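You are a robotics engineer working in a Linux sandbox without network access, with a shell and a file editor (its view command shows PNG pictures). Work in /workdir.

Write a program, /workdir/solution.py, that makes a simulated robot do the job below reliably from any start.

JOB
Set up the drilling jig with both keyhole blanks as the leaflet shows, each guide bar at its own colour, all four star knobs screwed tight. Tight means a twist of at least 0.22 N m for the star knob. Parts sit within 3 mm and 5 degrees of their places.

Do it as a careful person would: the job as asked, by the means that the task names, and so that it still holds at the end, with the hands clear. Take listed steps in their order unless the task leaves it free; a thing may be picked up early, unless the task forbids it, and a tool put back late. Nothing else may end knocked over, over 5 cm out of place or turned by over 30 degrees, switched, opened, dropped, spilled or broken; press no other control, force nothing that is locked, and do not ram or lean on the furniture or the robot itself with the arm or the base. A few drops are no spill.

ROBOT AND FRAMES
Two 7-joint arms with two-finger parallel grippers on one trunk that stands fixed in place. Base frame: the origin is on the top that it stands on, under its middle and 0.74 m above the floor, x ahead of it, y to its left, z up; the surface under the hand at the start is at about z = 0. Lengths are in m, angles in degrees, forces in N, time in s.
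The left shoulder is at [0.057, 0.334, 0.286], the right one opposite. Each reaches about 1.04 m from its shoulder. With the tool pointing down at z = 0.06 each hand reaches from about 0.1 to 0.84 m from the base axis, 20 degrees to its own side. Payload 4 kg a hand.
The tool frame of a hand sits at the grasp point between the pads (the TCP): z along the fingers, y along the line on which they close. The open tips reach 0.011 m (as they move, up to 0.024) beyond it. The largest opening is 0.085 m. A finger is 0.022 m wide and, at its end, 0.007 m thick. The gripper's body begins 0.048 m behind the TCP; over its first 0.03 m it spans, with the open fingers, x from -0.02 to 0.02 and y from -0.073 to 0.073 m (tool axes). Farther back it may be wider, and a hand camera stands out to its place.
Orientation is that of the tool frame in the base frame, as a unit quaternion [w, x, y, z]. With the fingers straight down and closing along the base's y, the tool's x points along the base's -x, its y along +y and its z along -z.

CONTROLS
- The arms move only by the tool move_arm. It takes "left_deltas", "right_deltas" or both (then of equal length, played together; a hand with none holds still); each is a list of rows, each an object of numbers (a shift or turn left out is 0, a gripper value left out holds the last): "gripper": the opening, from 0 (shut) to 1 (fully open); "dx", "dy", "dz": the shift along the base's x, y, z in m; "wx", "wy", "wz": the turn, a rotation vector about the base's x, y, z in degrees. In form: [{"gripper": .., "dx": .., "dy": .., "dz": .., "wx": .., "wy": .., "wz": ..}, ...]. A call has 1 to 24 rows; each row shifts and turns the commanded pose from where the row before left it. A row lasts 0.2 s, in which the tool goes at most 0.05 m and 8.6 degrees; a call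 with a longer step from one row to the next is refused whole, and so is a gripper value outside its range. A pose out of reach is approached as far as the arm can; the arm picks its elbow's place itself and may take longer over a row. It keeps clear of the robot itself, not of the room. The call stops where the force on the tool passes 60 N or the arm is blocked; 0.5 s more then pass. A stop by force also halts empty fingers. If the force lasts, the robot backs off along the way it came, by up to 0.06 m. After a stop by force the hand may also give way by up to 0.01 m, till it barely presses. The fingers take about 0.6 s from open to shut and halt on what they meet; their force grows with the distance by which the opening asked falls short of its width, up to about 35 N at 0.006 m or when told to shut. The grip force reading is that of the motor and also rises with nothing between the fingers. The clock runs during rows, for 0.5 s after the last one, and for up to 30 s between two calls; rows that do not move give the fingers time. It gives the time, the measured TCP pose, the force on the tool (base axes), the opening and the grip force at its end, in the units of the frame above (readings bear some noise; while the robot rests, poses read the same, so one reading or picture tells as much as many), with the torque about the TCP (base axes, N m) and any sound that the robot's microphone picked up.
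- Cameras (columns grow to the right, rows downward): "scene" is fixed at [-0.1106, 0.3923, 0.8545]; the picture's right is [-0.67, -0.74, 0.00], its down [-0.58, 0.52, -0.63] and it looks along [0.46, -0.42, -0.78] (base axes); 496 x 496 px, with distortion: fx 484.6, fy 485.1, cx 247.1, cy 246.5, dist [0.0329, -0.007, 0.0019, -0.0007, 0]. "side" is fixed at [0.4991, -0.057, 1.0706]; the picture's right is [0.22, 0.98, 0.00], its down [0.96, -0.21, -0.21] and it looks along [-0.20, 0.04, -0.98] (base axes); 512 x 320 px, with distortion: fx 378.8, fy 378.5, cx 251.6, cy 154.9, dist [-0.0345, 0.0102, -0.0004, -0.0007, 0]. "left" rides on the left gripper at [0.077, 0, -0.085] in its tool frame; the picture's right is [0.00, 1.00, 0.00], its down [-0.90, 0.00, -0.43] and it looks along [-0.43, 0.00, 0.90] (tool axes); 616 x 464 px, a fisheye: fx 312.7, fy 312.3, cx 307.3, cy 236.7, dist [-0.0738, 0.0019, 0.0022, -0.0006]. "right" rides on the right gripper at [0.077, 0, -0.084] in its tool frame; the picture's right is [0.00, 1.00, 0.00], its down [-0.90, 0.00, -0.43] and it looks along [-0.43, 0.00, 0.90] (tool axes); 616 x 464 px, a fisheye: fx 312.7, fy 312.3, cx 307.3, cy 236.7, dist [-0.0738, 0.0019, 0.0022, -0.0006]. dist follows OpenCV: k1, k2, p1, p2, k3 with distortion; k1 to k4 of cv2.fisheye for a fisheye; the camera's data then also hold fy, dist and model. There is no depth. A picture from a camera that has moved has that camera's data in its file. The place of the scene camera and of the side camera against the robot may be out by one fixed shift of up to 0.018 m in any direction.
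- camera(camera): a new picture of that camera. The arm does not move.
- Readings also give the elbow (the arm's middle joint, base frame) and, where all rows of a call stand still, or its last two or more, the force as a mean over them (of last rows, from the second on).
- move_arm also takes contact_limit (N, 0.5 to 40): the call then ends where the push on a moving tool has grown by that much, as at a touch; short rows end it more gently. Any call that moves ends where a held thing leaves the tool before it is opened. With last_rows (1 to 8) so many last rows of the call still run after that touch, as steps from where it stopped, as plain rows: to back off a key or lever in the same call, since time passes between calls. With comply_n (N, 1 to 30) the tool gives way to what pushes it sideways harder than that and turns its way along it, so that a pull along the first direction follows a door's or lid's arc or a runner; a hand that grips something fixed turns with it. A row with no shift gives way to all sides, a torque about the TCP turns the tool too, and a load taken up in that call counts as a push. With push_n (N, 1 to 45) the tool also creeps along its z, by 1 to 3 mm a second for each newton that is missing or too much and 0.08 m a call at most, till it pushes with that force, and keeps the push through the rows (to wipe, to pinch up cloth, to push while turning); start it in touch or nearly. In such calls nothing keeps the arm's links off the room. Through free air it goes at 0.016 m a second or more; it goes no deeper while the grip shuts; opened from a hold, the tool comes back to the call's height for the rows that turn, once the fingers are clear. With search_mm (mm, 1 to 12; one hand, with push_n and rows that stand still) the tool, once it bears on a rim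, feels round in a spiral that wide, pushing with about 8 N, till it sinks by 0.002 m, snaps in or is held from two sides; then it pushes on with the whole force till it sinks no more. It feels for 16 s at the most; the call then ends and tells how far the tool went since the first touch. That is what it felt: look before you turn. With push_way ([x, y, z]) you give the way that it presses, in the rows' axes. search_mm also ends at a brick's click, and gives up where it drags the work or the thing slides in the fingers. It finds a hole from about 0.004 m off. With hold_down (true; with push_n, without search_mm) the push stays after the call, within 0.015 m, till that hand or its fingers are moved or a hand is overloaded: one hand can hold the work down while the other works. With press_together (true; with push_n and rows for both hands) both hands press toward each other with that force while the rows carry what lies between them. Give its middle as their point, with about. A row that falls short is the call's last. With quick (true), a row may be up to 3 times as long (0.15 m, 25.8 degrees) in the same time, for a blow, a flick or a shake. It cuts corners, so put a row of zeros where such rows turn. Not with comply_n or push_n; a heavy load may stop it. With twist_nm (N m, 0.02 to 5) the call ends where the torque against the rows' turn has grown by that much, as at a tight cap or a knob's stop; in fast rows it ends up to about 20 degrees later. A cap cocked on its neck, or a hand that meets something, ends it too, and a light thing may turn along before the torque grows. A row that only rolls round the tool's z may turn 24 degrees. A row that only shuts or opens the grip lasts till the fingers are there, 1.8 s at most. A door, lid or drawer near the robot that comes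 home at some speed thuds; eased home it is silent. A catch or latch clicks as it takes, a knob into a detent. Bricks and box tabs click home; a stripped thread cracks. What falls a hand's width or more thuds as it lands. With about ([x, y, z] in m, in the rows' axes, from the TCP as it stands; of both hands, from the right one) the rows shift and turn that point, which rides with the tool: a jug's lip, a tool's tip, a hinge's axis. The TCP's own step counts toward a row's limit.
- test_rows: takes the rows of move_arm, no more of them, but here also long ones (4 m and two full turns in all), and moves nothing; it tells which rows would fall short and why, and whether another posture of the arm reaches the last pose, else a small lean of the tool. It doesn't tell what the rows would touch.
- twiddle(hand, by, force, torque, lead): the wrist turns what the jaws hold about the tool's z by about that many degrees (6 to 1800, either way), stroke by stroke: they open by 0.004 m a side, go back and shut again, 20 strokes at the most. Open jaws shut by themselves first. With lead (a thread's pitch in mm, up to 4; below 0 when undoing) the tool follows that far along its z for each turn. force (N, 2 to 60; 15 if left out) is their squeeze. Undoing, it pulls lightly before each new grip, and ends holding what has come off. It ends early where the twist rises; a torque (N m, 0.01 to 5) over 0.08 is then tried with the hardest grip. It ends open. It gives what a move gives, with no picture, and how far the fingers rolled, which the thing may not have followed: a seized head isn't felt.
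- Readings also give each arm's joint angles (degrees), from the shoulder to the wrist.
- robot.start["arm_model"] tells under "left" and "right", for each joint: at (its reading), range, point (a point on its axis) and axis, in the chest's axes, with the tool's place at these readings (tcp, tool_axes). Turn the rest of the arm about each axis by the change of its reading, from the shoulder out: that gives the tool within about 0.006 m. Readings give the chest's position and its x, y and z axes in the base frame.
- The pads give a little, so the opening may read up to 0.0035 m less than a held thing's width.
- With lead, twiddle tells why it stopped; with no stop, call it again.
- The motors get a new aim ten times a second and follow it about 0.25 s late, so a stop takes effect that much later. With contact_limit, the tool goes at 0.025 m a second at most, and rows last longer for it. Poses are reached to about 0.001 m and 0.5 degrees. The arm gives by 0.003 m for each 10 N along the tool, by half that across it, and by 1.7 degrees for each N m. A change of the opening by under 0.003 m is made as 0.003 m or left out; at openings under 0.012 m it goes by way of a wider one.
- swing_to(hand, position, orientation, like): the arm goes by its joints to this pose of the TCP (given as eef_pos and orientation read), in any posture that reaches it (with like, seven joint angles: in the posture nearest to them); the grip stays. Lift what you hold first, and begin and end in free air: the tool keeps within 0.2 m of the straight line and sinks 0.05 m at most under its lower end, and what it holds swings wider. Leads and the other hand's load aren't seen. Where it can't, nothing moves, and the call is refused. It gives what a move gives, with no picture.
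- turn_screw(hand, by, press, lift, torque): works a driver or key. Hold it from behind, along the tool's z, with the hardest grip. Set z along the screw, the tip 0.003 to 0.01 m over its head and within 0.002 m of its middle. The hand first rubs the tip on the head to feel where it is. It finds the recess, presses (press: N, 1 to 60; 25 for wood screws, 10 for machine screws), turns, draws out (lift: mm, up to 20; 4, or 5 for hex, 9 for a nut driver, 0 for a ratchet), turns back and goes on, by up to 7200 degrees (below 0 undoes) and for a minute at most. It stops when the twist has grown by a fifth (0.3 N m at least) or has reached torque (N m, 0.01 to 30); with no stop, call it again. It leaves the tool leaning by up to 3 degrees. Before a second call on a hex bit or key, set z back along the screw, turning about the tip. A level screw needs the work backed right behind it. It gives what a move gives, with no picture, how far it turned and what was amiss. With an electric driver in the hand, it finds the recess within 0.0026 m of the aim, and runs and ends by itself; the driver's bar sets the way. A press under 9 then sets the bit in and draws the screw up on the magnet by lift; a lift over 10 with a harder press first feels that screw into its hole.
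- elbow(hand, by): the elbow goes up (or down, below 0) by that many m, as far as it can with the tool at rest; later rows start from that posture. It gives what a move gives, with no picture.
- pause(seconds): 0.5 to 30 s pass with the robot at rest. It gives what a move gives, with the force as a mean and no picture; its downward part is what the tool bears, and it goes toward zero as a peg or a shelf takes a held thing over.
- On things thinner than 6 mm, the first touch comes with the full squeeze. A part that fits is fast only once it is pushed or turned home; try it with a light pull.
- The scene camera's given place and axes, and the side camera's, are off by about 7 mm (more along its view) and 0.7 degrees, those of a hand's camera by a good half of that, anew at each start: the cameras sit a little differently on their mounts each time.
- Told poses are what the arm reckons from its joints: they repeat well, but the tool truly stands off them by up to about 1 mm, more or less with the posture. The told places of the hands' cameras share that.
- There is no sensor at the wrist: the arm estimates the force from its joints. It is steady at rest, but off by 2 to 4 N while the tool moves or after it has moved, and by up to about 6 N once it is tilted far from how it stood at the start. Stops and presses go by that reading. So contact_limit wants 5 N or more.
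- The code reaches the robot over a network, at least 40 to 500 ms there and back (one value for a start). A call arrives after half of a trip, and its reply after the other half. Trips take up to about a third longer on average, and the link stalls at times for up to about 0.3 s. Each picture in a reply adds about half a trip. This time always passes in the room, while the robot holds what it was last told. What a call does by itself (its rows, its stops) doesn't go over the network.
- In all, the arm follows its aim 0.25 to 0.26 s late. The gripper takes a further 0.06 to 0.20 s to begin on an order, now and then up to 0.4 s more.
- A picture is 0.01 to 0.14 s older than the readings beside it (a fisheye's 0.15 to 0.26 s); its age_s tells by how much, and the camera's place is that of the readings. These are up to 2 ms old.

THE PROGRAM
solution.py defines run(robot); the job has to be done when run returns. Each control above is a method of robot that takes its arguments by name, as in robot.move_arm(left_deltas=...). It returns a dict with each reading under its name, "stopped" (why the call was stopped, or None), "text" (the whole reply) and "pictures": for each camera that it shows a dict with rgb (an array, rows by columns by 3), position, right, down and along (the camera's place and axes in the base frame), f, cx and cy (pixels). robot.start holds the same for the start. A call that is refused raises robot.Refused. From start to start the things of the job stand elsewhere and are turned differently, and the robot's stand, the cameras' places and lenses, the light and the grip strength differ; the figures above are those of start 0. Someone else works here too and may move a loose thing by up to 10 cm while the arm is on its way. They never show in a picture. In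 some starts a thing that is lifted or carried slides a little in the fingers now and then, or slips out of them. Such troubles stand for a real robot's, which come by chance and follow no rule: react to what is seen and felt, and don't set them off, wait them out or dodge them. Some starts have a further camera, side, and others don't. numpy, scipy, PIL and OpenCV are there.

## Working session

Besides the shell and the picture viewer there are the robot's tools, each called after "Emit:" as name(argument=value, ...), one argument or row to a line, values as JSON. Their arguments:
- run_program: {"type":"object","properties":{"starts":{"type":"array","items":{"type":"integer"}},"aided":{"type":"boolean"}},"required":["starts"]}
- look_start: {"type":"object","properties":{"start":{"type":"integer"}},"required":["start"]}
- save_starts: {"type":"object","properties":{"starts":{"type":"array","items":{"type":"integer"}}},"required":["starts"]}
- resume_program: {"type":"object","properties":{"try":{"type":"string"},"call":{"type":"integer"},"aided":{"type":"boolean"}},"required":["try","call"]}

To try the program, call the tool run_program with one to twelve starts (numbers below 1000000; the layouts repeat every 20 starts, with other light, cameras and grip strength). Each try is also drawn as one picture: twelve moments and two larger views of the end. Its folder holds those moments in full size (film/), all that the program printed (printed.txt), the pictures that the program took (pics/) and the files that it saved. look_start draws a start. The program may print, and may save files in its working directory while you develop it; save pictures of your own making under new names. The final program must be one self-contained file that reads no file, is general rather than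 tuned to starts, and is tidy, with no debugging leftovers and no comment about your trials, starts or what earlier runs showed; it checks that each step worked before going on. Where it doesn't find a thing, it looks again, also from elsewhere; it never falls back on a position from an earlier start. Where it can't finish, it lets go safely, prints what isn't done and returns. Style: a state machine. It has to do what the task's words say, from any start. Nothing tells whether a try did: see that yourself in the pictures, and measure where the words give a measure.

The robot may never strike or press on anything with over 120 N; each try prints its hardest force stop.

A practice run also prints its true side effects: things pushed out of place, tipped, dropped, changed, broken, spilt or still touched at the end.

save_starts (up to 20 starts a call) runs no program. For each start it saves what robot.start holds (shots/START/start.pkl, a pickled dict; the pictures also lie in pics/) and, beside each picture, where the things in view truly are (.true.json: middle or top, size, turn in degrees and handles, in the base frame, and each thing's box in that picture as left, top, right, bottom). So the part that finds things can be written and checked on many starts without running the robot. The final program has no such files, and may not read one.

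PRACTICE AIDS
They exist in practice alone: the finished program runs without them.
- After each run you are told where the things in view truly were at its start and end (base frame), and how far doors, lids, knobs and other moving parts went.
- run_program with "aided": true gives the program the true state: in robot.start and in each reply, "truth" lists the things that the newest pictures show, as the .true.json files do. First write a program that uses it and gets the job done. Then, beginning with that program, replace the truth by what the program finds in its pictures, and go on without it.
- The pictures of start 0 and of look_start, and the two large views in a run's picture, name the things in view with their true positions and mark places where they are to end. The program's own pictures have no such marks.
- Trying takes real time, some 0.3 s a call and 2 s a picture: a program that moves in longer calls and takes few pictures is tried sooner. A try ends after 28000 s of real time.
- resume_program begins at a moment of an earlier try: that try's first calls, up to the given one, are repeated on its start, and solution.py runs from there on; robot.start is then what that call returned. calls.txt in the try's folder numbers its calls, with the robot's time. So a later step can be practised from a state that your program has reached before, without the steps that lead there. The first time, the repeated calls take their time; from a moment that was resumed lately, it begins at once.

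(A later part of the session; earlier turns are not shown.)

View /tmp/a.png

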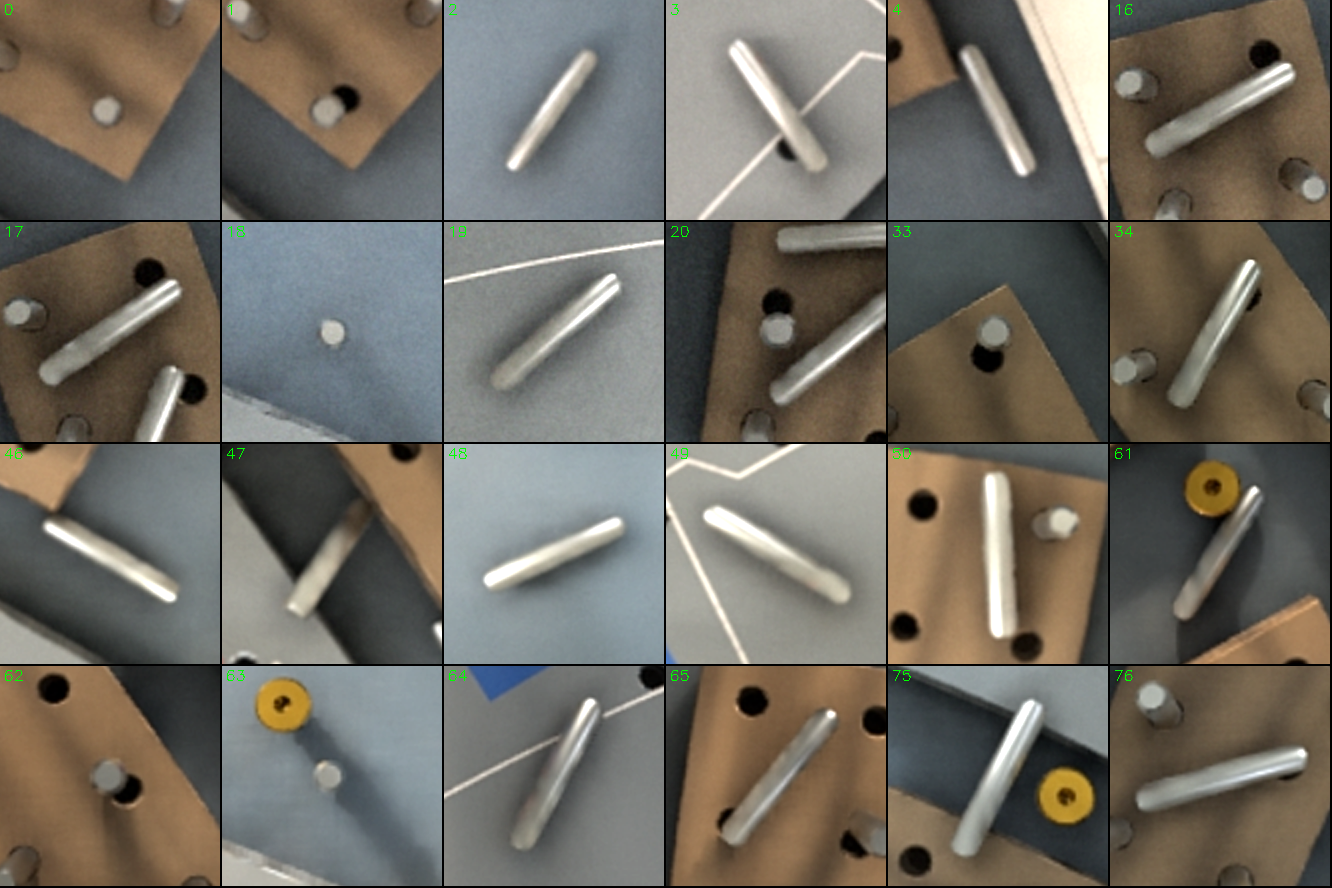

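View /tmp/c.png

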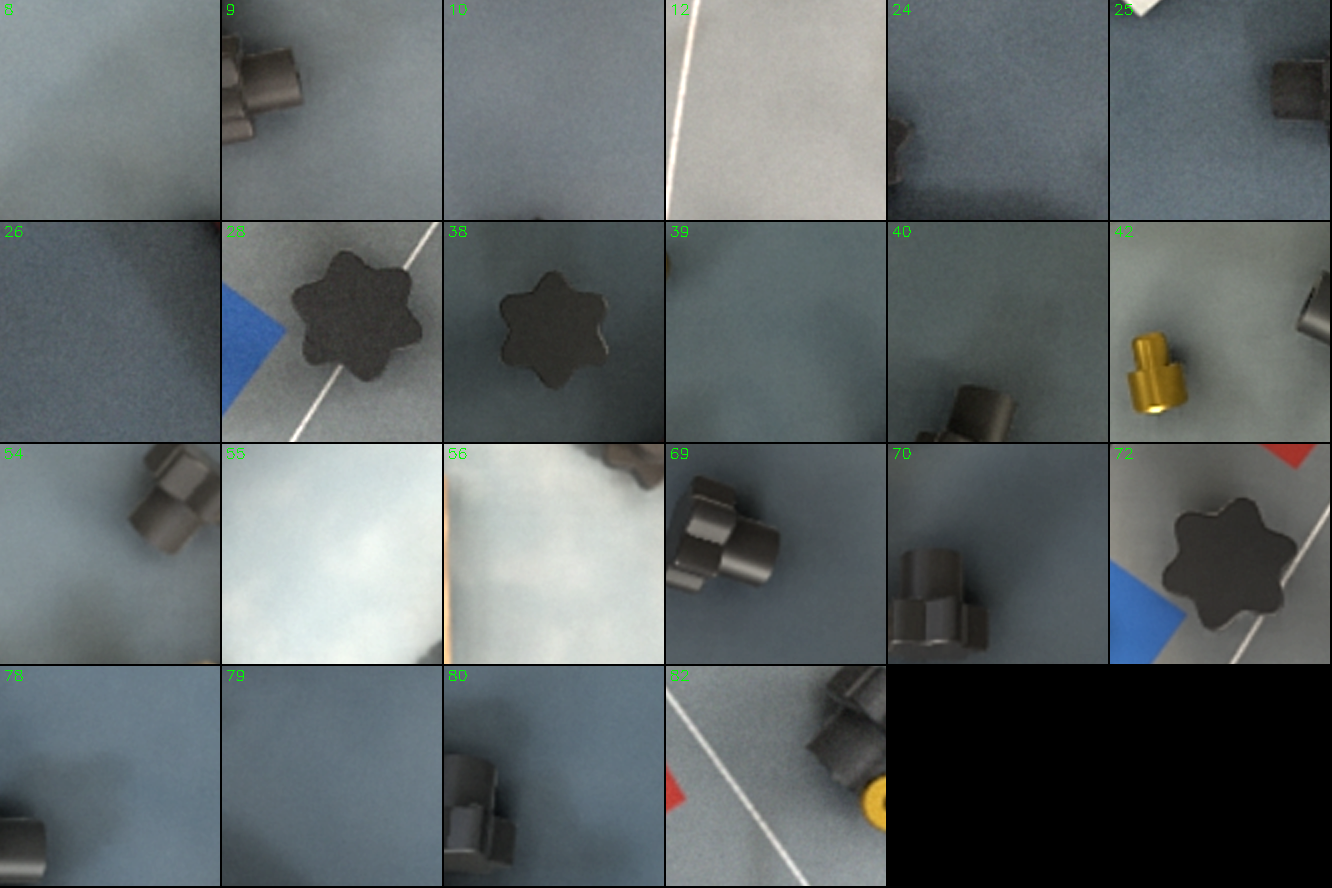

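```bash
cd /workdir; ls; wc -l src/*; cat src/1_geometry* src/2_models*
```

```text
build.py
dev
exp.py
pics
runs
shots
solution.py
src
start0
truth.py
  147 src/1_geometry.py
  158 src/2_models.py
  225 src/3_picture.py
  202 src/4_finding.py
  175 src/5_arm.py
  280 src/6_cell.py
  187 src/7_grips.py
  376 src/8_job.py
 1750 total
"""Set up the drilling jig as its leaflet shows.

A state machine takes the leaflet's steps in order: locating pins, backing
strips, keyhole blanks, guide bars, drill bushes, star knobs.  Every part is
found with a hand camera, measured again just before it is gripped, lined up
with the jig in a picture that shows both, seated by feel and then checked.

Lengths are in m and angles in radians; shapes are written in mm.  A pose is a
4 x 4 matrix.  A part's own frame lies in the middle of its underside, z up.
"""
import itertools
from collections import namedtuple
from dataclasses import dataclass
from enum import Enum, auto
from functools import lru_cache

import cv2
import numpy as np
from scipy import ndimage, optimize, stats
from scipy.spatial.transform import Rotation

MM = 1e-3
DEG = np.pi / 180
UP = np.array([0.0, 0.0, 1.0])


# ---------------------------------------------------------------- geometry

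def pose(position=(0, 0, 0), rotation=np.eye(3)):
    T = np.eye(4)
    T[:3, :3], T[:3, 3] = rotation, position
    return T


def shift(x=0.0, y=0.0, z=0.0):
    return pose((x, y, z))


def turn(x=0.0, y=0.0, z=0.0):
    return pose(rotation=cv2.Rodrigues(np.array([x, y, z], float))[0])


def planar(x, y, yaw=0.0, z=0.0):
    return shift(x, y, z) @ turn(z=yaw)


def inverse(T):
    return pose(-T[:3, :3].T @ T[:3, 3], T[:3, :3].T)


def apply(T, points):
    return np.asarray(points) @ T[:3, :3].T + T[:3, 3]


def nudged(T, step):
    """The pose after a small shift and turn in its own frame."""
    return T @ shift(*step[:3]) @ turn(*step[3:])


def rotation_between(A, B):
    """The rotation vector, in base axes, that takes pose A to pose B."""
    return Rotation.from_matrix(B[:3, :3] @ A[:3, :3].T).as_rotvec()


def heading(T):
    """The turn of a pose about the vertical, read from its y axis."""
    return np.arctan2(-T[0, 1], T[1, 1])


def wrap(angle, period=2 * np.pi):
    return (angle + period / 2) % period - period / 2


def apart(A, B):
    """The level distance between two poses."""
    return np.hypot(*(A[:2, 3] - B[:2, 3]))


def unit(v):
    return v / (np.linalg.norm(v, axis=-1, keepdims=True) + 1e-12)


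class Box:
    """A box, or with `disc` an upright cylinder, for clearance and sight tests."""

    def __init__(self, T, half, disc=False):
        self.T, self.half, self.disc = T, np.asarray(half, float), disc

    @classmethod
    def span(cls, x, y, z, disc=False):
        low, high = np.sort(np.array([x, y, z], float) * MM).T
        return cls(pose((low + high) / 2), (high - low) / 2, disc)

    def at(self, T):
        return Box(T @ self.T, self.half, self.disc)

    def grown(self, by):
        return Box(self.T, self.half + by, self.disc)

    def local(self, points):
        return (points - self.T[:3, 3]) @ self.T[:3, :3]

    def distance(self, points):
        q = np.abs(self.local(points))
        if self.disc:
            q = np.stack([np.hypot(q[:, 0], q[:, 1]), q[:, 2]], axis=1) - self.half[1:]
        else:
            q = q - self.half
        return np.linalg.norm(np.maximum(q, 0), axis=1) + np.minimum(q.max(axis=1), 0)

    def hides(self, eye, points, margin=1 * MM):
        """Which of the points this box covers as seen from `eye`."""
        start = self.local(eye)
        way = self.local(points) - start + 1e-12
        a, b = (-self.half - margin - start) / way, (self.half + margin - start) / way
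        enter, leave = np.minimum(a, b).max(axis=-1), np.maximum(a, b).min(axis=-1)
        return (enter < leave) & (enter < 1) & (leave > 0)

    def rims(self):
        """Points round both ends of a cylinder."""
        angle = np.arange(48) * np.pi / 12
        return apply(self.T, np.c_[np.cos(angle), np.sin(angle), np.repeat([-1, 1], 24)] * self.half)

    def skin(self, pitch):
        """Points all over the surface, about `pitch` apart."""
        x, y, z = (np.linspace(-1, 1, int(np.ceil(2 * h / pitch)) + 1) for h in self.half)
        grid = np.array(list(itertools.product(x, y, z)))
        grid = grid[np.abs(grid).max(axis=1) == 1]
        if self.disc:
            grid[:, :2] = unit(grid[:, :2]) * np.abs(grid[:, :2]).max(axis=1, keepdims=True)
        return apply(self.T, grid * self.half)


def cylinder(radius, z, x=0.0, y=0.0):
    return Box.span((x - radius, x + radius), (y - radius, y + radius), z, disc=True)


def rod(a, b, radius):
    along = unit(b - a)
    across = unit(np.cross(along, UP + 1e-3))
    axes = np.c_[across, np.cross(along, across), along]
    return Box(pose((a + b) / 2, axes), (radius, radius, np.linalg.norm(b - a) / 2 + radius), disc=True)


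def placed(boxes, T):
    return [box.at(T) for box in boxes]


# ---------------------------------------------------------------- what things look like

# Directions in RGB along which the inside of an outline exceeds its outside.
RED, BLUE, WOOD = np.array([0.8, -0.45, -0.4]), np.array([-0.75, -0.3, 0.55]), np.array([0.85, 0.4, -0.3])
GOLD, LIGHT = np.array([0.7, 0.3, -0.65]), np.array([0.65, 0.6, 0.45])

# Points along edges, with outward normals, colour steps, and whether a side face can lie beyond.
Edges = namedtuple("Edges", "points normals tones walled")


def joined(*edges):
    return Edges(*(np.concatenate(column) for column in zip(*edges)))


def circle(radius, x=0.0, y=0.0, corners=24):
    angle = np.arange(corners) * 2 * np.pi / corners
    return np.c_[x + radius * np.cos(angle), y + radius * np.sin(angle)]


def rectangle(half_x, half_y, x=0.0, y=0.0):
    return np.array([[-1, -1], [1, -1], [1, 1], [-1, 1]]) * [half_x, half_y] + np.array([x, y], float)


def widened(outline, by):
    return cv2.convexHull((outline[:, None] + circle(by, corners=8)).reshape(-1, 2).astype(np.float32))[:, 0]


def mirrored(half):
    """The outline whose left half, from +x round to -x, is given."""
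    return np.array(half + [(x, -y) for x, y in reversed(half)], float)


def outline_edges(outline, z, tone, walled=False, pitch=4.0):
    """Edges along an anticlockwise outline at height z."""
    points, normals = [], []
    for a, b in zip(outline, np.roll(outline, -1, axis=0)):
        count = max(1, int(np.linalg.norm(b - a) / pitch))
        points += [np.r_[a + (b - a) * (i + 0.5) / count, z] * MM for i in range(count)]
        normals += [np.cross(np.r_[unit(b - a), 0], UP)] * count
    return Edges(np.array(points), np.array(normals), np.tile(tone, (len(points), 1)),
                 np.full(len(points), walled))


def hole_edges(centres, radius, z, tone=LIGHT):
    return joined(*(outline_edges(circle(radius, x, y), z, -tone) for x, y in centres))


@dataclass(eq=False)
class Kind:
    name: str
    colour: str             # the colour class that marks it
    outline: np.ndarray     # of its top face, mm
    height: float
    period: float           # the turn that maps it on itself, 0 if it is round
    edges: Edges
    solids: list


def prism(name, colour, tone, outline, height, period, *marks, solids=None):
    low, high = outline.min(axis=0), outline.max(axis=0)
    solids = solids or [Box.span((low[0], high[0]), (low[1], high[1]), (0, height))]
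    edges = joined(outline_edges(outline, height, tone, walled=True), *marks)
    return Kind(name, colour, outline, height * MM, period, edges, solids)


# The jig's plate: x points to its red end.
PLATE_TOP = 18.0
ROW = {"red": 47.0, "blue": -47.0}
STUD_Y, STUD_TOP = 82.0, 68.0
STUDS = [(x, side * STUD_Y) for x in ROW.values() for side in (1, -1)]
PIN_HOLES = [(71.8, 56.85), (71.8, 0.0), (71.8, -56.85), (-70.0, 44.6), (-71.9, 0.0), (-70.0, -44.6)]
BUSH_Y = {"red": 45.2, "blue": 37.0}
PATCHES = [(colour, rectangle(21, 22.85, x, side * 85.1)) for colour, x in ROW.items() for side in (1, -1)]
PLATE = prism("plate", "grey", LIGHT, rectangle(97.8, 109.9, x=1.0), PLATE_TOP, 2 * np.pi,
              hole_edges(PIN_HOLES, 4.05, PLATE_TOP),
              *(outline_edges(patch, PLATE_TOP, RED if colour == "red" else BLUE) for colour, patch in PATCHES))
STUD_SOLIDS = [cylinder(4, (PLATE_TOP, STUD_TOP), x, y) for x, y in STUDS]

# Round the work, in the plate's frame: the wall behind the leaflet, and the table's far ends, where anything may stand.
WALL = Box.span((450, 1000), (-1500, 1500), (0, 1500))
FAR_ENDS = [Box.span((-600, 450), (side * 660, side * 1500), (0, 150)) for side in (1, -1)]
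WORK_AREA = Box.span((-420, 380), (-580, 580), (-100, 100))
LEAFLET_WIDTH, LEAFLET_LEAN = 425.0, turn(y=-61 * DEG)


def leaflet(foot, ends):
    """The room that a leaflet takes whose foot runs along the y axis of a pose, between these ends."""
    return Box.span((0, 335), ends, (-150, 0)).at(foot @ LEAFLET_LEAN)


ANY_LEAFLET = leaflet(shift(0.21), (-1000, 1000))

RACK_TOP = 18.0     # the blanks lie on a rack

# The block in which the pins stand.
PIN_SEATS = [(x, y) for x in (-18.0, 18.0) for y in (-36.0, 0.0, 36.0)]
PIN_BLOCK = prism("pin block", "wood", WOOD, rectangle(34, 52), 18, np.pi)
PIN_SINK = 13.0     # how deep a pin stands in the block, and in the plate

STUD_HOLES = [(0, STUD_Y), (0, -STUD_Y)]
PIN = prism("locating pin", "grey", LIGHT, circle(3.4), 46, 0, solids=[cylinder(4, (0, 46))])
STRIP = prism("backing strip", "wood", WOOD, rectangle(15, 95.1), 10, np.pi, hole_edges(STUD_HOLES, 4.5, 10))
KEYHOLE = mirrored([(19.4, 2), (17.7, 6.1), (14.1, 9.7), (10, 11.3), (6, 11.3), (2, 9.9), (-4.5, 6.05),
                    (-9.5, 6.05), (-9.8, 12), (-22.5, 0.2)])
BLANK = prism("keyhole blank", "wood", WOOD,
              mirrored([(66.2, 36.1), (80, 46), (80, 52.95), (-80, 39), (-80, 28), (-68, 18)]), 10, 2 * np.pi,
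              outline_edges(KEYHOLE, 10, -WOOD, pitch=2.5))
BARS = {colour: prism(colour + " guide bar", colour, tone, rectangle(12.1, 95), 29, np.pi,
                      hole_edges(STUD_HOLES, 4.5, 29, unit(tone + LIGHT)),
                      hole_edges([(0, BUSH_Y[colour]), (0, -BUSH_Y[colour])], 5.2, 29, unit(tone + 0.3 * LIGHT)))
        for colour, tone in (("red", RED), ("blue", BLUE))}
BUSH = prism("drill bush", "gold", GOLD, circle(7.7), 21, 0, solids=[cylinder(4.1, (0, 9.5)), cylinder(7.5, (9.5, 21))])
STAR = circle(1, corners=48) * (14.3 + 2.0 * np.cos(np.arange(48) * np.pi / 4))[:, None]
KNOB = prism("star knob", "dark", -LIGHT, STAR, 28, np.pi / 3, solids=[cylinder(9, (0, 15)), cylinder(16.3, (15, 28))])


def resting(kind, radius, length):
    """How a small part can rest on a level surface: upright, on its side, or upside down."""
    return [np.eye(4), shift(z=radius * MM) @ turn(y=np.pi / 2) @ shift(z=length / 2 * MM - kind.height),
            shift(z=kind.height) @ turn(y=np.pi)]


HEADS = {PIN: (4, 24), BUSH: (8, 11.5), KNOB: (15, 13)}     # the radius and length of the top end, by which it is held
RESTS = {kind: resting(kind, *head) for kind, head in HEADS.items()}
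UPRIGHT, LYING, UPSIDE_DOWN = range(3)


def attitude(T):
    return UPRIGHT if T[2, 2] > 0.7 else LYING if T[2, 2] > -0.7 else UPSIDE_DOWN


# ---------------------------------------------------------------- the robot's own shape

FULL_OPENING = 0.085
POINTING_DOWN = turn(y=np.pi)
CAMERA_AT = np.array([0.077, 0.0, -0.085])
TRUNK = [cylinder(50, (0, 100)), Box.span((-124, 70), (-37, 37), (97, 125)),
         cylinder(20, (0, 900)).at(shift(-0.012, 0, 0.115) @ turn(y=-13.4 * DEG))]


def tip_reach(opening):
    """How far the fingertips stand beyond the TCP."""
    return np.sqrt(0.05715 ** 2 - (opening / 2 - 0.0052) ** 2) - 0.0330


def finger_boxes(opening):
    face, tip = opening / 2 / MM, tip_reach(opening) / MM
    links = [(11, (0, 7), (tip - 38, tip)), (11, (7, 14), (tip - 40, tip - 6.5)),
             (15, (-1, 32), (tip - 56, tip - 38)), (20, (-4, min(40, 73 - face)), (-48, tip - 54))]
    return [Box.span((-x, x), side * (face + np.array(y)), z) for x, y, z in links for side in (1, -1)]


PALM = Box.span((-20, 20), (-73, 73), (-100, -48))
HAND_BODY = [PALM, cylinder(40, (-150, -100)), cylinder(47, (-310, -150)),
             Box.span((-58, -30), (-21, 21), (-126, -86)), Box.span((40, 97), (-18, 18), (-128, -80)),
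             Box.span((30, 92), (-47, 47), (-185, -133))]
```

```bash
cd /workdir; cat src/3_picture*
```

```text
# ---------------------------------------------------------------- pictures

Fit = namedtuple("Fit", "pose score count")


def ramp(value, low, high):
    return np.clip((value - low) / (high - low), 0, 1)


class Picture:
    """One picture, with its camera's pose corrected by the mount found in calibration."""

    def __init__(self, data, mount=np.eye(4), grey=np.zeros(3), hand=()):
        axes = Rotation.from_matrix(np.array([data["right"], data["down"], data["along"]]).T)
        self.told = pose(data["position"], axes.as_matrix())
        self.T = self.told @ mount
        self.focal = np.array([data["f"], data.get("fy", data["f"])])
        self.centre = np.array([data["cx"], data["cy"]])
        self.dist = list(data.get("dist", [])) + [0.0] * 5
        self.fisheye = data.get("model") == "fisheye"
        self.image = cv2.GaussianBlur(np.asarray(data["rgb"], np.float32), (0, 0), 0.7)
        self.grey = grey            # the log colour of neutral grey in this camera
        self.hand = list(hand)      # the boxes of the hand that stand in the picture
        self._classes = None

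    @property
    def eye(self):
        return self.T[:3, 3]

    def project(self, points):
        x, y, z = np.moveaxis((points - self.eye) @ self.T[:3, :3], -1, 0)
        k = self.dist
        if self.fisheye:
            r = np.hypot(x, y) + 1e-12
            a = np.arctan2(r, z)
            scale = a * np.polyval([k[3], k[2], k[1], k[0], 1], a * a) / r
            u, v = x * scale, y * scale
        else:
            x, y = np.clip([x / np.maximum(z, 1e-3), y / np.maximum(z, 1e-3)], -1.5, 1.5)
            r2 = x * x + y * y
            scale = np.polyval([k[4], k[1], k[0], 1], r2)
            u = x * scale + 2 * k[2] * x * y + k[3] * (r2 + 2 * x * x)
            v = y * scale + 2 * k[3] * x * y + k[2] * (r2 + 2 * y * y)
        return np.stack([u, v], axis=-1) * self.focal + self.centre

    def shows(self, points, blockers=()):
        """Which points lie in the picture and are covered neither by the hand nor by `blockers`."""
        pixel = self.project(points)
        size = np.array(self.image.shape[1::-1])
        seen = ((pixel > 3) & (pixel < size - 4)).all(axis=-1)
        if self.fisheye:
            seen &= np.linalg.norm((pixel - self.centre) / self.focal, axis=-1) < 0.94
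        for box in self.hand + list(blockers):
            seen &= ~box.hides(self.eye, points)
        return seen

    def sample(self, image, pixels):
        pixels = pixels.astype(np.float32)
        return cv2.remap(image, pixels[..., 0], pixels[..., 1], cv2.INTER_LINEAR, borderMode=cv2.BORDER_REPLICATE)

    def colour_at(self, points):
        """The median log colour at those of the points that are in view."""
        pixels = self.project(points[self.shows(points)])
        return np.median(np.log(self.sample(self.image, pixels[None])[0] + 6), axis=0)

    def share(self, colour, points):
        return self.sample(self.classes()[colour], self.project(points)[None]).mean()

    def regrade(self, grey):
        self.grey, self._classes = grey, None

    def classes(self):
        """How much each pixel belongs to each colour class; also its log brightness against the mat."""
        if self._classes is None:
            log = np.log(self.image + 6) - self.grey
            red, blue = log[..., 0] - log[..., 1], log[..., 2] - log[..., 1]
            warm, light = red - blue, log.mean(axis=2)
            mat = (warm < -0.07) & (warm > -0.35) & (self.image[..., 2] > 30)
            light = light - np.median(light[mat] if mat.any() else light)
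            hue = cv2.GaussianBlur(warm, (0, 0), 1.0)
            gold = ramp(-blue, 0.5, 0.8) * ramp(-red, -0.8, -0.6)
            glare = cv2.dilate(gold, np.ones((7, 7))) * ramp(light, 0.2, 0.45) * ramp(-blue, 0.1, 0.25)
            self._classes = {
                "red": ramp(red, 0.5, 0.75),
                "blue": ramp(-warm, 0.42, 0.62),
                "wood": ramp(warm, 0.1, 0.24) * ramp(-red, -0.6, -0.45) * ramp(blue, -0.7, -0.5),
                "gold": np.maximum(gold, glare),
                "paper": ramp(light, 0.2, 0.45) * ramp(warm, -0.1, -0.02),
                "dark": ramp(hue, -0.09, 0.0) * ramp(-hue, -0.26, -0.16) * ramp(-light, -0.2, 0.1),
                "mat": ramp(-hue, 0.03, 0.08) * ramp(hue, -0.42, -0.32),
                "light": light,
                "warm": warm,
            }
        return self._classes

    def find_edges(self, edges, T, reach, blockers=()):
        """For the model's edge points in view: those points, the pixel of the nearby edge, its normal, and whether there is one."""
        points, normals = apply(T, edges.points), edges.normals @ T[:3, :3].T
        facing = (normals * unit(self.eye - points)).sum(axis=1) > 0.03
        use = self.shows(points, blockers) & ~(edges.walled & facing)
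        points, normals = points[use], normals[use]
        if not use.any():
            return points, points[:, :2], points[:, :2], use[use]
        pixel = self.project(points)
        along = self.project(points + MM * np.cross(T[:3, 2], normals)) - pixel
        across = unit(along[:, ::-1] * [1, -1])
        across *= np.sign(((self.project(points + MM * normals) - pixel) * across).sum(axis=1))[:, None]
        steps = np.arange(-reach - 1.5, reach + 1.51, 0.5)
        profile = self.sample(self.image, pixel[:, None] + steps[:, None] * across[:, None])
        profile = (profile * edges.tones[use][:, None]).sum(axis=2)
        drop, steps = profile[:, :-4] - profile[:, 4:], steps[2:-2]
        best = (drop * (1 - 0.4 * (steps / steps[-1]) ** 2))[:, 1:-1].argmax(axis=1) + 1
        before, peak, after = (drop[np.arange(len(best)), best + i] for i in (-1, 0, 1))
        offset = steps[best] + 0.25 * (before - after) / np.minimum(before - 2 * peak + after, -1e-6)
        found = (peak > 4) & (np.abs(offset - steps[best]) < 0.6)
        return edges.points[use], pixel + np.where(found, offset, 0)[:, None] * across, across, found

    def misfit(self, marks, T):
        points, pixel, across, found = marks
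        return ((self.project(apply(T, points)) - pixel) * across).sum(axis=1)[found]

    def fit(self, edges, start, spread, reaches=(7, 4, 2, 2), blockers=(), frame=None):
        """Move a model from `start` on to the edges in the picture.

        `spread` says how freely it may shift and turn in its own axes, or in those of `frame`.
        """
        frame = start if frame is None else frame
        spread, step, inside = np.asarray(spread, float), np.zeros(6), inverse(frame) @ start

        def moved(by):
            return nudged(frame, by) @ inside

        for reach in reaches:
            marks = self.find_edges(edges, moved(step), reach, blockers)
            if marks[3].sum() < 6:
                return Fit(start, 0.0, len(marks[3]))
            slope = np.stack([self.misfit(marks, moved(step + 1e-5 * axis)) for axis in np.eye(6)], axis=1)
            error = self.misfit(marks, moved(step))
            slope = (slope - error[:, None]) / 1e-5
            change = np.zeros(6)
            for _ in range(6):
                weight = 2.0 / (1 + ((error + slope @ change) / max(0.4, reach / 4)) ** 2)
                change = np.linalg.solve((slope.T * weight) @ slope + np.diag(spread ** -2),
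                                         -(slope.T * weight) @ error - step / spread ** 2)
            step += change
        good = np.abs(self.misfit(marks, moved(step))) < 1.0
        return Fit(moved(step), good.sum() / len(marks[3]), len(marks[3]))


class Grid:
    """A level, square lattice of points; index (i, j) runs along the base's x and y."""

    def __init__(self, centre, half, pitch):
        self.pitch, count = pitch, int(half / pitch)
        self.corner = np.asarray(centre[:2]) - count * pitch
        line = np.arange(2 * count + 1) * pitch
        self.xy = self.corner + np.stack(np.meshgrid(line, line, indexing="ij"), axis=-1)

    def points(self, z):
        return np.dstack([self.xy, np.full(self.xy.shape[:2], z)])

    def lay(self, picture, z, *colours, blockers=()):
        """The picture's colour classes as they fall on the plane at height z, then where it shows that plane."""
        points = self.points(z)
        pixels = picture.project(points)
        return [picture.sample(picture.classes()[colour], pixels) for colour in colours] + [picture.shows(points, blockers)]

    def stencil(self, outlines, yaw, half):
        """A kernel that is 1 inside the turned outlines."""
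        count = int(half * MM / self.pitch) + 1
        kernel = np.zeros((2 * count + 1,) * 2, np.uint8)
        for outline in outlines:
            corners = outline @ turn(z=yaw)[:2, :2].T * MM / self.pitch + count
            cv2.fillPoly(kernel, [np.round(corners[:, ::-1] * 16).astype(np.int32)], 1, shift=4)
        return kernel.astype(np.float32)

    def match(self, layers, yaws):
        """Slide and turn a pattern over the lattice; gives the best score and turn at each point.

        Each layer is a map of +1, -1 or 0 (unseen), the outlines where it should be +1, and those where it should be -1.
        """
        half = max(np.linalg.norm(outline, axis=1).max() for _, on, off in layers for outline in on + off)
        scores = []
        for yaw in yaws:
            score = 0
            for signs, on, off in layers:
                inside = self.stencil(on, yaw, half)
                outside = self.stencil(off, yaw, half) * (1 - inside)
                kernel = inside / inside.sum() - outside / outside.sum()
                score = score + cv2.filter2D(signs, -1, kernel, borderType=cv2.BORDER_CONSTANT)
            scores.append(score / (2 * len(layers)))
        return np.max(scores, axis=0), yaws[np.argmax(scores, axis=0)]

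    def trace(self, picture, z, outline, yaws, blockers=()):
        """Like match, by how well the picture's edges run along an outline, whichever of their sides is the lighter."""
        light, warm, seen = self.lay(picture, z, "light", "warm", blockers=blockers)
        blur = 0.9 * np.linalg.norm(self.points(z).mean(axis=(0, 1)) - picture.eye) / picture.focal[0] / self.pitch
        slopes = [(ndimage.gaussian_filter(layer, blur, order=(1, 0)) + 1j * ndimage.gaussian_filter(layer, blur, order=(0, 1)))
                  * blur for layer in (light, warm)]
        field = sum(slope ** 2 for slope in slopes) / (sum(np.abs(slope) ** 2 for slope in slopes) + 0.02 ** 2) * seen
        edges, count = outline_edges(outline, 0, LIGHT, pitch=0.25), int(np.abs(outline).max() * 1.2 * MM / self.pitch) + 2
        scores = []
        for yaw in yaws:
            points, normals = apply(turn(z=yaw), edges.points), apply(turn(z=yaw), edges.normals)
            kernel = np.zeros((2 * count + 1,) * 2, complex)
            np.add.at(kernel, tuple(np.round(points[:, :2] / self.pitch).astype(int).T + count),
                      (normals[:, 0] + 1j * normals[:, 1]) ** 2 / len(points))
            scores.append(sum(cv2.filter2D(part(field), -1, part(kernel)) for part in (np.real, np.imag)))
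        return np.max(scores, axis=0), yaws[np.argmax(scores, axis=0)]

    def peaks(self, score, yaw, least, spacing):
        """Scores and poses of the local maxima, best first."""
        tops = np.argwhere((score > least) & (score == ndimage.maximum_filter(score, 5)))
        kept = []
        for i, j in sorted(tops, key=lambda top: -score[tuple(top)]):
            T = planar(*self.xy[i, j], yaw[i, j])
            if all(apart(T, other) > spacing for _, other in kept):
                kept.append((float(score[i, j]), T))
        return kept


def signed(share, seen):
    return ((2 * share - 1) * seen).astype(np.float32)
```

```bash
cd /workdir; cat src/4_finding*
```

```text
# ---------------------------------------------------------------- finding things

def spot_plate(picture, grid):
    """Scores and rough poses of the plate, from its red and blue patches."""
    *shares, seen = grid.lay(picture, PLATE_TOP * MM, *ROW)
    layers = [(signed(share, seen), [patch for c, patch in PATCHES if c == colour], [rectangle(45, 130, x)])
              for share, (colour, x) in zip(shares, ROW.items())]
    return grid.peaks(*grid.match(layers, np.arange(0, 360, 5) * DEG), 0.35, 0.1)[:1]


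def measure_plate(picture, near):
    """The plate's pose in a hand camera's picture, with no trust in the camera's mount."""
    for _, rough in spot_plate(picture, Grid(near[:2, 3], 0.22, 2 * MM)):
        fit = picture.fit(PLATE.edges, rough, [10 * MM] * 3 + [0.015, 0.015, 0.1], (14, 8, 4, 2, 2), placed(STUD_SOLIDS, rough))
        if fit.score > 0.55 and fit.count > 100:
            return fit.pose
    return None


def solve_mount(views):
    """The camera's true place on its mount, and the plate's pose, from pictures of the plate around the wrist's axis."""
    marks = [picture.find_edges(PLATE.edges, T, 2, placed(STUD_SOLIDS, T)) for picture, T in views]
    first = views[0][1]
    start = planar(*first[:2, 3], heading(first))
    spread = np.array([3 * MM] * 3 + [0.005] * 3 + [1, 1, 0.5 * MM, 0.0015, 0.0015, 1])

    def errors(step, softness):
        result = []
        for (picture, _), mark in zip(views, marks):
            picture.T = nudged(picture.told, step[:6])
            result.append(picture.misfit(mark, nudged(start, step[6:])))
        result = np.concatenate(result)
        return np.r_[np.sign(result) * np.sqrt(np.log1p((result / softness) ** 2)) * softness, step / spread]

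    step = np.zeros(12)
    for softness in (10, 2, 0.5):
        step = optimize.least_squares(errors, step, x_scale=MM, args=(softness,)).x
    return nudged(np.eye(4), step[:6]), nudged(start, step[6:]), np.median(np.abs(errors(step, 10)[:-12]))


def mosaic(pictures, points, colour, blockers=()):
    """How much of a colour the pictures show at each point, the steepest views counting most; 0 where none shows it."""
    total = weights = 1e-9
    for picture in pictures:
        weight = picture.shows(points, blockers) * unit(picture.eye - points)[..., 2] ** 8
        total = total + weight * picture.sample(picture.classes()[colour], picture.project(points))
        weights = weights + weight
    return (total - 1e-9) / weights


def find_leaflets(pictures, plate, blockers):
    """Boxes for the sheets that lean along the wall, from the white margins on which they stand."""
    xs, ys = np.arange(170, 290, 2.0), np.arange(-1000, 1000, 3.0)
    points = apply(plate, np.stack(np.meshgrid(xs, ys, [0], indexing="ij"), axis=-1)[:, :, 0] * MM)
    paper, mat = (mosaic(pictures, points, colour, blockers) > 0.5 for colour in ("paper", "mat"))
    rows = ndimage.binary_opening(paper, np.ones((2, 4))).argmax(axis=0)
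    feet = np.flatnonzero((rows > 6) & mat[rows - 6, np.arange(len(ys))])
    boxes = []
    for foot in np.split(feet, np.flatnonzero(np.diff(ys[feet]) > 150) + 1):
        if len(foot) > 25:
            slope, x = stats.siegelslopes(xs[rows[foot]], ys[foot])
            ends = ys[foot[np.abs(xs[rows[foot]] - x - slope * ys[foot]) < 10][[0, -1]]]
            unseen = max(0.0, LEAFLET_WIDTH - np.ptp(ends))     # an end that points away from the plate may be out of sight
            ends += [-1, 1] * (4 + unseen * (ends * [-1, 1] > 0))
            boxes.append(leaflet(plate @ planar((x - 3) * MM, 0, -slope), ends))
    return boxes


def spot(kind, picture, grid, level, blockers, least):
    """Scores and rough poses of the things of a kind that stand at this level."""
    share, seen = grid.lay(picture, level + kind.height, kind.colour, blockers=blockers)
    outline = circle(14) if kind is KNOB else kind.outline
    layers = [(signed(share, seen), [outline], [widened(outline, 7)])]
    yaws = np.zeros(1) if kind in (BUSH, KNOB) else np.arange(0, kind.period - 1e-6, 4 * DEG)
    spacing = 0.9 * np.ptp(outline, axis=0).min() * MM
    return [(score, shift(z=level) @ T) for score, T in grid.peaks(*grid.match(layers, yaws), least, spacing)]


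def silhouette_fit(kind, picture, place, rest):
    """Slide and turn a small round part, in one of its resting poses, until its outline covers its colour best."""
    half = int(0.04 * picture.focal[0] / np.linalg.norm(place - picture.eye))
    corner = picture.project(place + 0.01 * UP) - half
    pixels = corner + np.stack(np.meshgrid(*[np.arange(0, 2 * half, 0.5)] * 2), axis=-1)
    share = picture.sample(picture.classes()[kind.colour], pixels)
    rims = [box.rims() for box in kind.solids]

    def cover(T):
        mask = np.zeros(share.shape, np.uint8)
        for rim in rims:
            hull = cv2.convexHull(np.round((picture.project(apply(T, rim)) - corner) * 32).astype(np.int32))
            cv2.fillConvexPoly(mask, hull, 1, shift=4)
        return mask

    def gain(step):
        return (2 * share - 1)[cover(planar(*step, z=place[2]) @ rest) > 0].sum()

    lying = abs(rest[2, 2]) < 0.5
    best = max((np.r_[place[:2], yaw] for yaw in np.arange(0, 360, 20 if lying else 360) * DEG), key=gain)
    for size in (3, 1.5, 0.7, 0.3):
        moves = [sign * size * np.array(move) for sign in (1, -1) for move in [(MM, 0, 0), (0, MM, 0), (0, 0, 4 * DEG)][:2 + lying]]
        for _ in range(6):
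            better = max([best] + [best + move for move in moves], key=gain)
            if better is best:
                break
            best = better
    T = planar(*best, z=place[2]) @ rest
    mask = cover(T)
    near = cv2.dilate(mask, np.ones((half // 4 * 2 + 1,) * 2, np.uint8))
    return Fit(T, float(share[mask > 0].sum() / (mask.sum() + share[near > mask].sum())), int(mask.sum()))


def traced(kind, picture, T, within):
    """The pose near T at which the top of a small upright part follows the picture's edges best."""
    grid = Grid(T[:3, 3], within + 0.022, 0.4 * MM)
    score, yaw = grid.trace(picture, T[2, 3] + kind.height, kind.outline, np.arange(0, kind.period or DEG, 2.5 * DEG))
    score[np.linalg.norm(grid.xy - T[:2, 3], axis=2) > within] = 0
    top = np.unravel_index(score.argmax(), score.shape)
    weight = np.maximum(score - 0.85 * score[top], 0) * (np.linalg.norm(grid.xy - grid.xy[top], axis=2) < 2 * MM) + 1e-12
    x, y = np.tensordot(weight, grid.xy, 2) / weight.sum()
    spin = wrap(yaw[top] - heading(T), kind.period) if kind.period else 0.0
    return Fit(planar(x, y, heading(T) + spin, T[2, 3]), score[top], len(kind.outline))


def measure(kind, picture, T, within, blockers=()):
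    """The exact pose of an upright thing that rests at most about `within` from T."""
    if kind is KNOB:
        return traced(kind, picture, T, within)
    reach = round(np.clip(within * picture.focal[0] / np.linalg.norm(T[:3, 3] - picture.eye), 4, 9))
    spread = [within, within, 0.6 * MM if kind.period else 0.05 * MM, 0.002, 0.002, 0.1 if kind.period else 1e-4]
    return picture.fit(kind.edges, T, spread, (reach, 4, 2, 2), blockers)


def find_pins(picture, block):
    """The pins that stand in the block: their tops are not wooden."""
    poses = [block @ shift(x * MM, y * MM, PIN_BLOCK.height - PIN_SINK * MM) for x, y in PIN_SEATS]
    return [T for T in poses if shows_pin(picture, T)]


def shows_pin(picture, T):
    top = apply(T, np.c_[circle(1.5 * MM, corners=8), np.full(8, PIN.height)])
    return picture.shows(top).all() and picture.share("wood", top) < 0.5


def examine(kind, picture, place, blockers):
    """The exact poses of the things of a kind that a close picture shows round a place, the nearest first."""
    level = RACK_TOP * MM if kind is BLANK else 0.0
    poses = []
    if kind in (BUSH, KNOB):
        for _, T in spot(kind, picture, Grid(place, 0.14, MM), level, blockers, 0.35):
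            top = traced(kind, picture, T, 8 * MM)
            side = silhouette_fit(kind, picture, T[:3, 3], RESTS[kind][LYING])
            if np.linalg.norm(T[:2, 3] - place[:2]) < 0.02: note(f"   {kind.name} at {mm(T[:2, 3])} {_:.2f} top {top.score:.2f} side {side.score:.2f}")  # DEV
            if top.score > (0.55 if kind is KNOB else 0.75):
                poses.append(measure(kind, picture, top.pose, 2 * MM).pose)
            elif side.score > 0.75:
                poses.append(side.pose)
    else:
        for _, T in spot(kind, picture, Grid(place, 0.22, 2 * MM), level, blockers, 0.55):
            fit = max((measure(kind, picture, T @ turn(z=yaw), 6 * MM, blockers) for yaw in (0, np.pi)),
                      key=lambda fit: fit.score)
            note(f"   {kind.name} {show(fit.pose)} {_:.2f} edge {fit.score:.2f} {fit.count}")  # DEV
            if fit.score > 0.6 and fit.count > 0.25 * len(kind.edges.points):
                poses.append(fit.pose)
    return sorted(poses, key=lambda T: apart(T, pose(place)))


class Clutter:
    """Low things on the table: for each sort, where on a grid they stand and how high they are."""

    def __init__(self, grid, sorts):
        self.grid = grid
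        self.sorts = [((ndimage.distance_transform_edt(~np.pad(taken, 1, constant_values=True)) - 0.5) * grid.pitch, top)
                      for taken, top in sorts]

    def distances(self, points):
        """The least distance from the points to each sort of thing."""
        index = ((points[:, :2] - self.grid.corner) / self.grid.pitch + 1).T
        return [np.hypot(np.maximum(ndimage.map_coordinates(gaps, index, order=1, mode="nearest"), 0),
                         np.maximum(points[:, 2] - top, 0)).min() for gaps, top in self.sorts]


# Colour class: two heights between which such things have upright sides, and their top.
CLUTTER_HEIGHTS = {"wood": (1, 10, 19), "red": (20, 29, 29), "blue": (20, 29, 29), "gold": (8, 15, 21)}


def clutter_round(picture, centre, known):
    """The coloured things round a place, other than those in the `known` boxes, and what the picture doesn't show."""
    grid, known = Grid(centre, 0.2, 1.25 * MM), [box.grown(MM) for box in known]
    sorts = [(~picture.shows(grid.points(0.01)), LOW_THINGS)]
    for colour, (low, high, top) in CLUTTER_HEIGHTS.items():
        laid = [grid.lay(picture, z * MM, colour, blockers=known) for z in (low, high)]
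        taken = np.all([(share > 0.5) & seen for share, seen in laid], axis=0)
        sorts.append((ndimage.binary_opening(taken, np.ones((3, 3))), top * MM))
    return Clutter(grid, sorts)


def not_bare(picture, known):
    """All that a picture doesn't show to be bare mat."""
    grid = Grid(picture.eye, 0.3, 2.5 * MM)
    mat, seen = grid.lay(picture, 0.0, "mat", blockers=known)
    return Clutter(grid, [(ndimage.binary_opening(mat < 0.5, np.ones((2, 2))) | ~seen, LOW_THINGS)])
```

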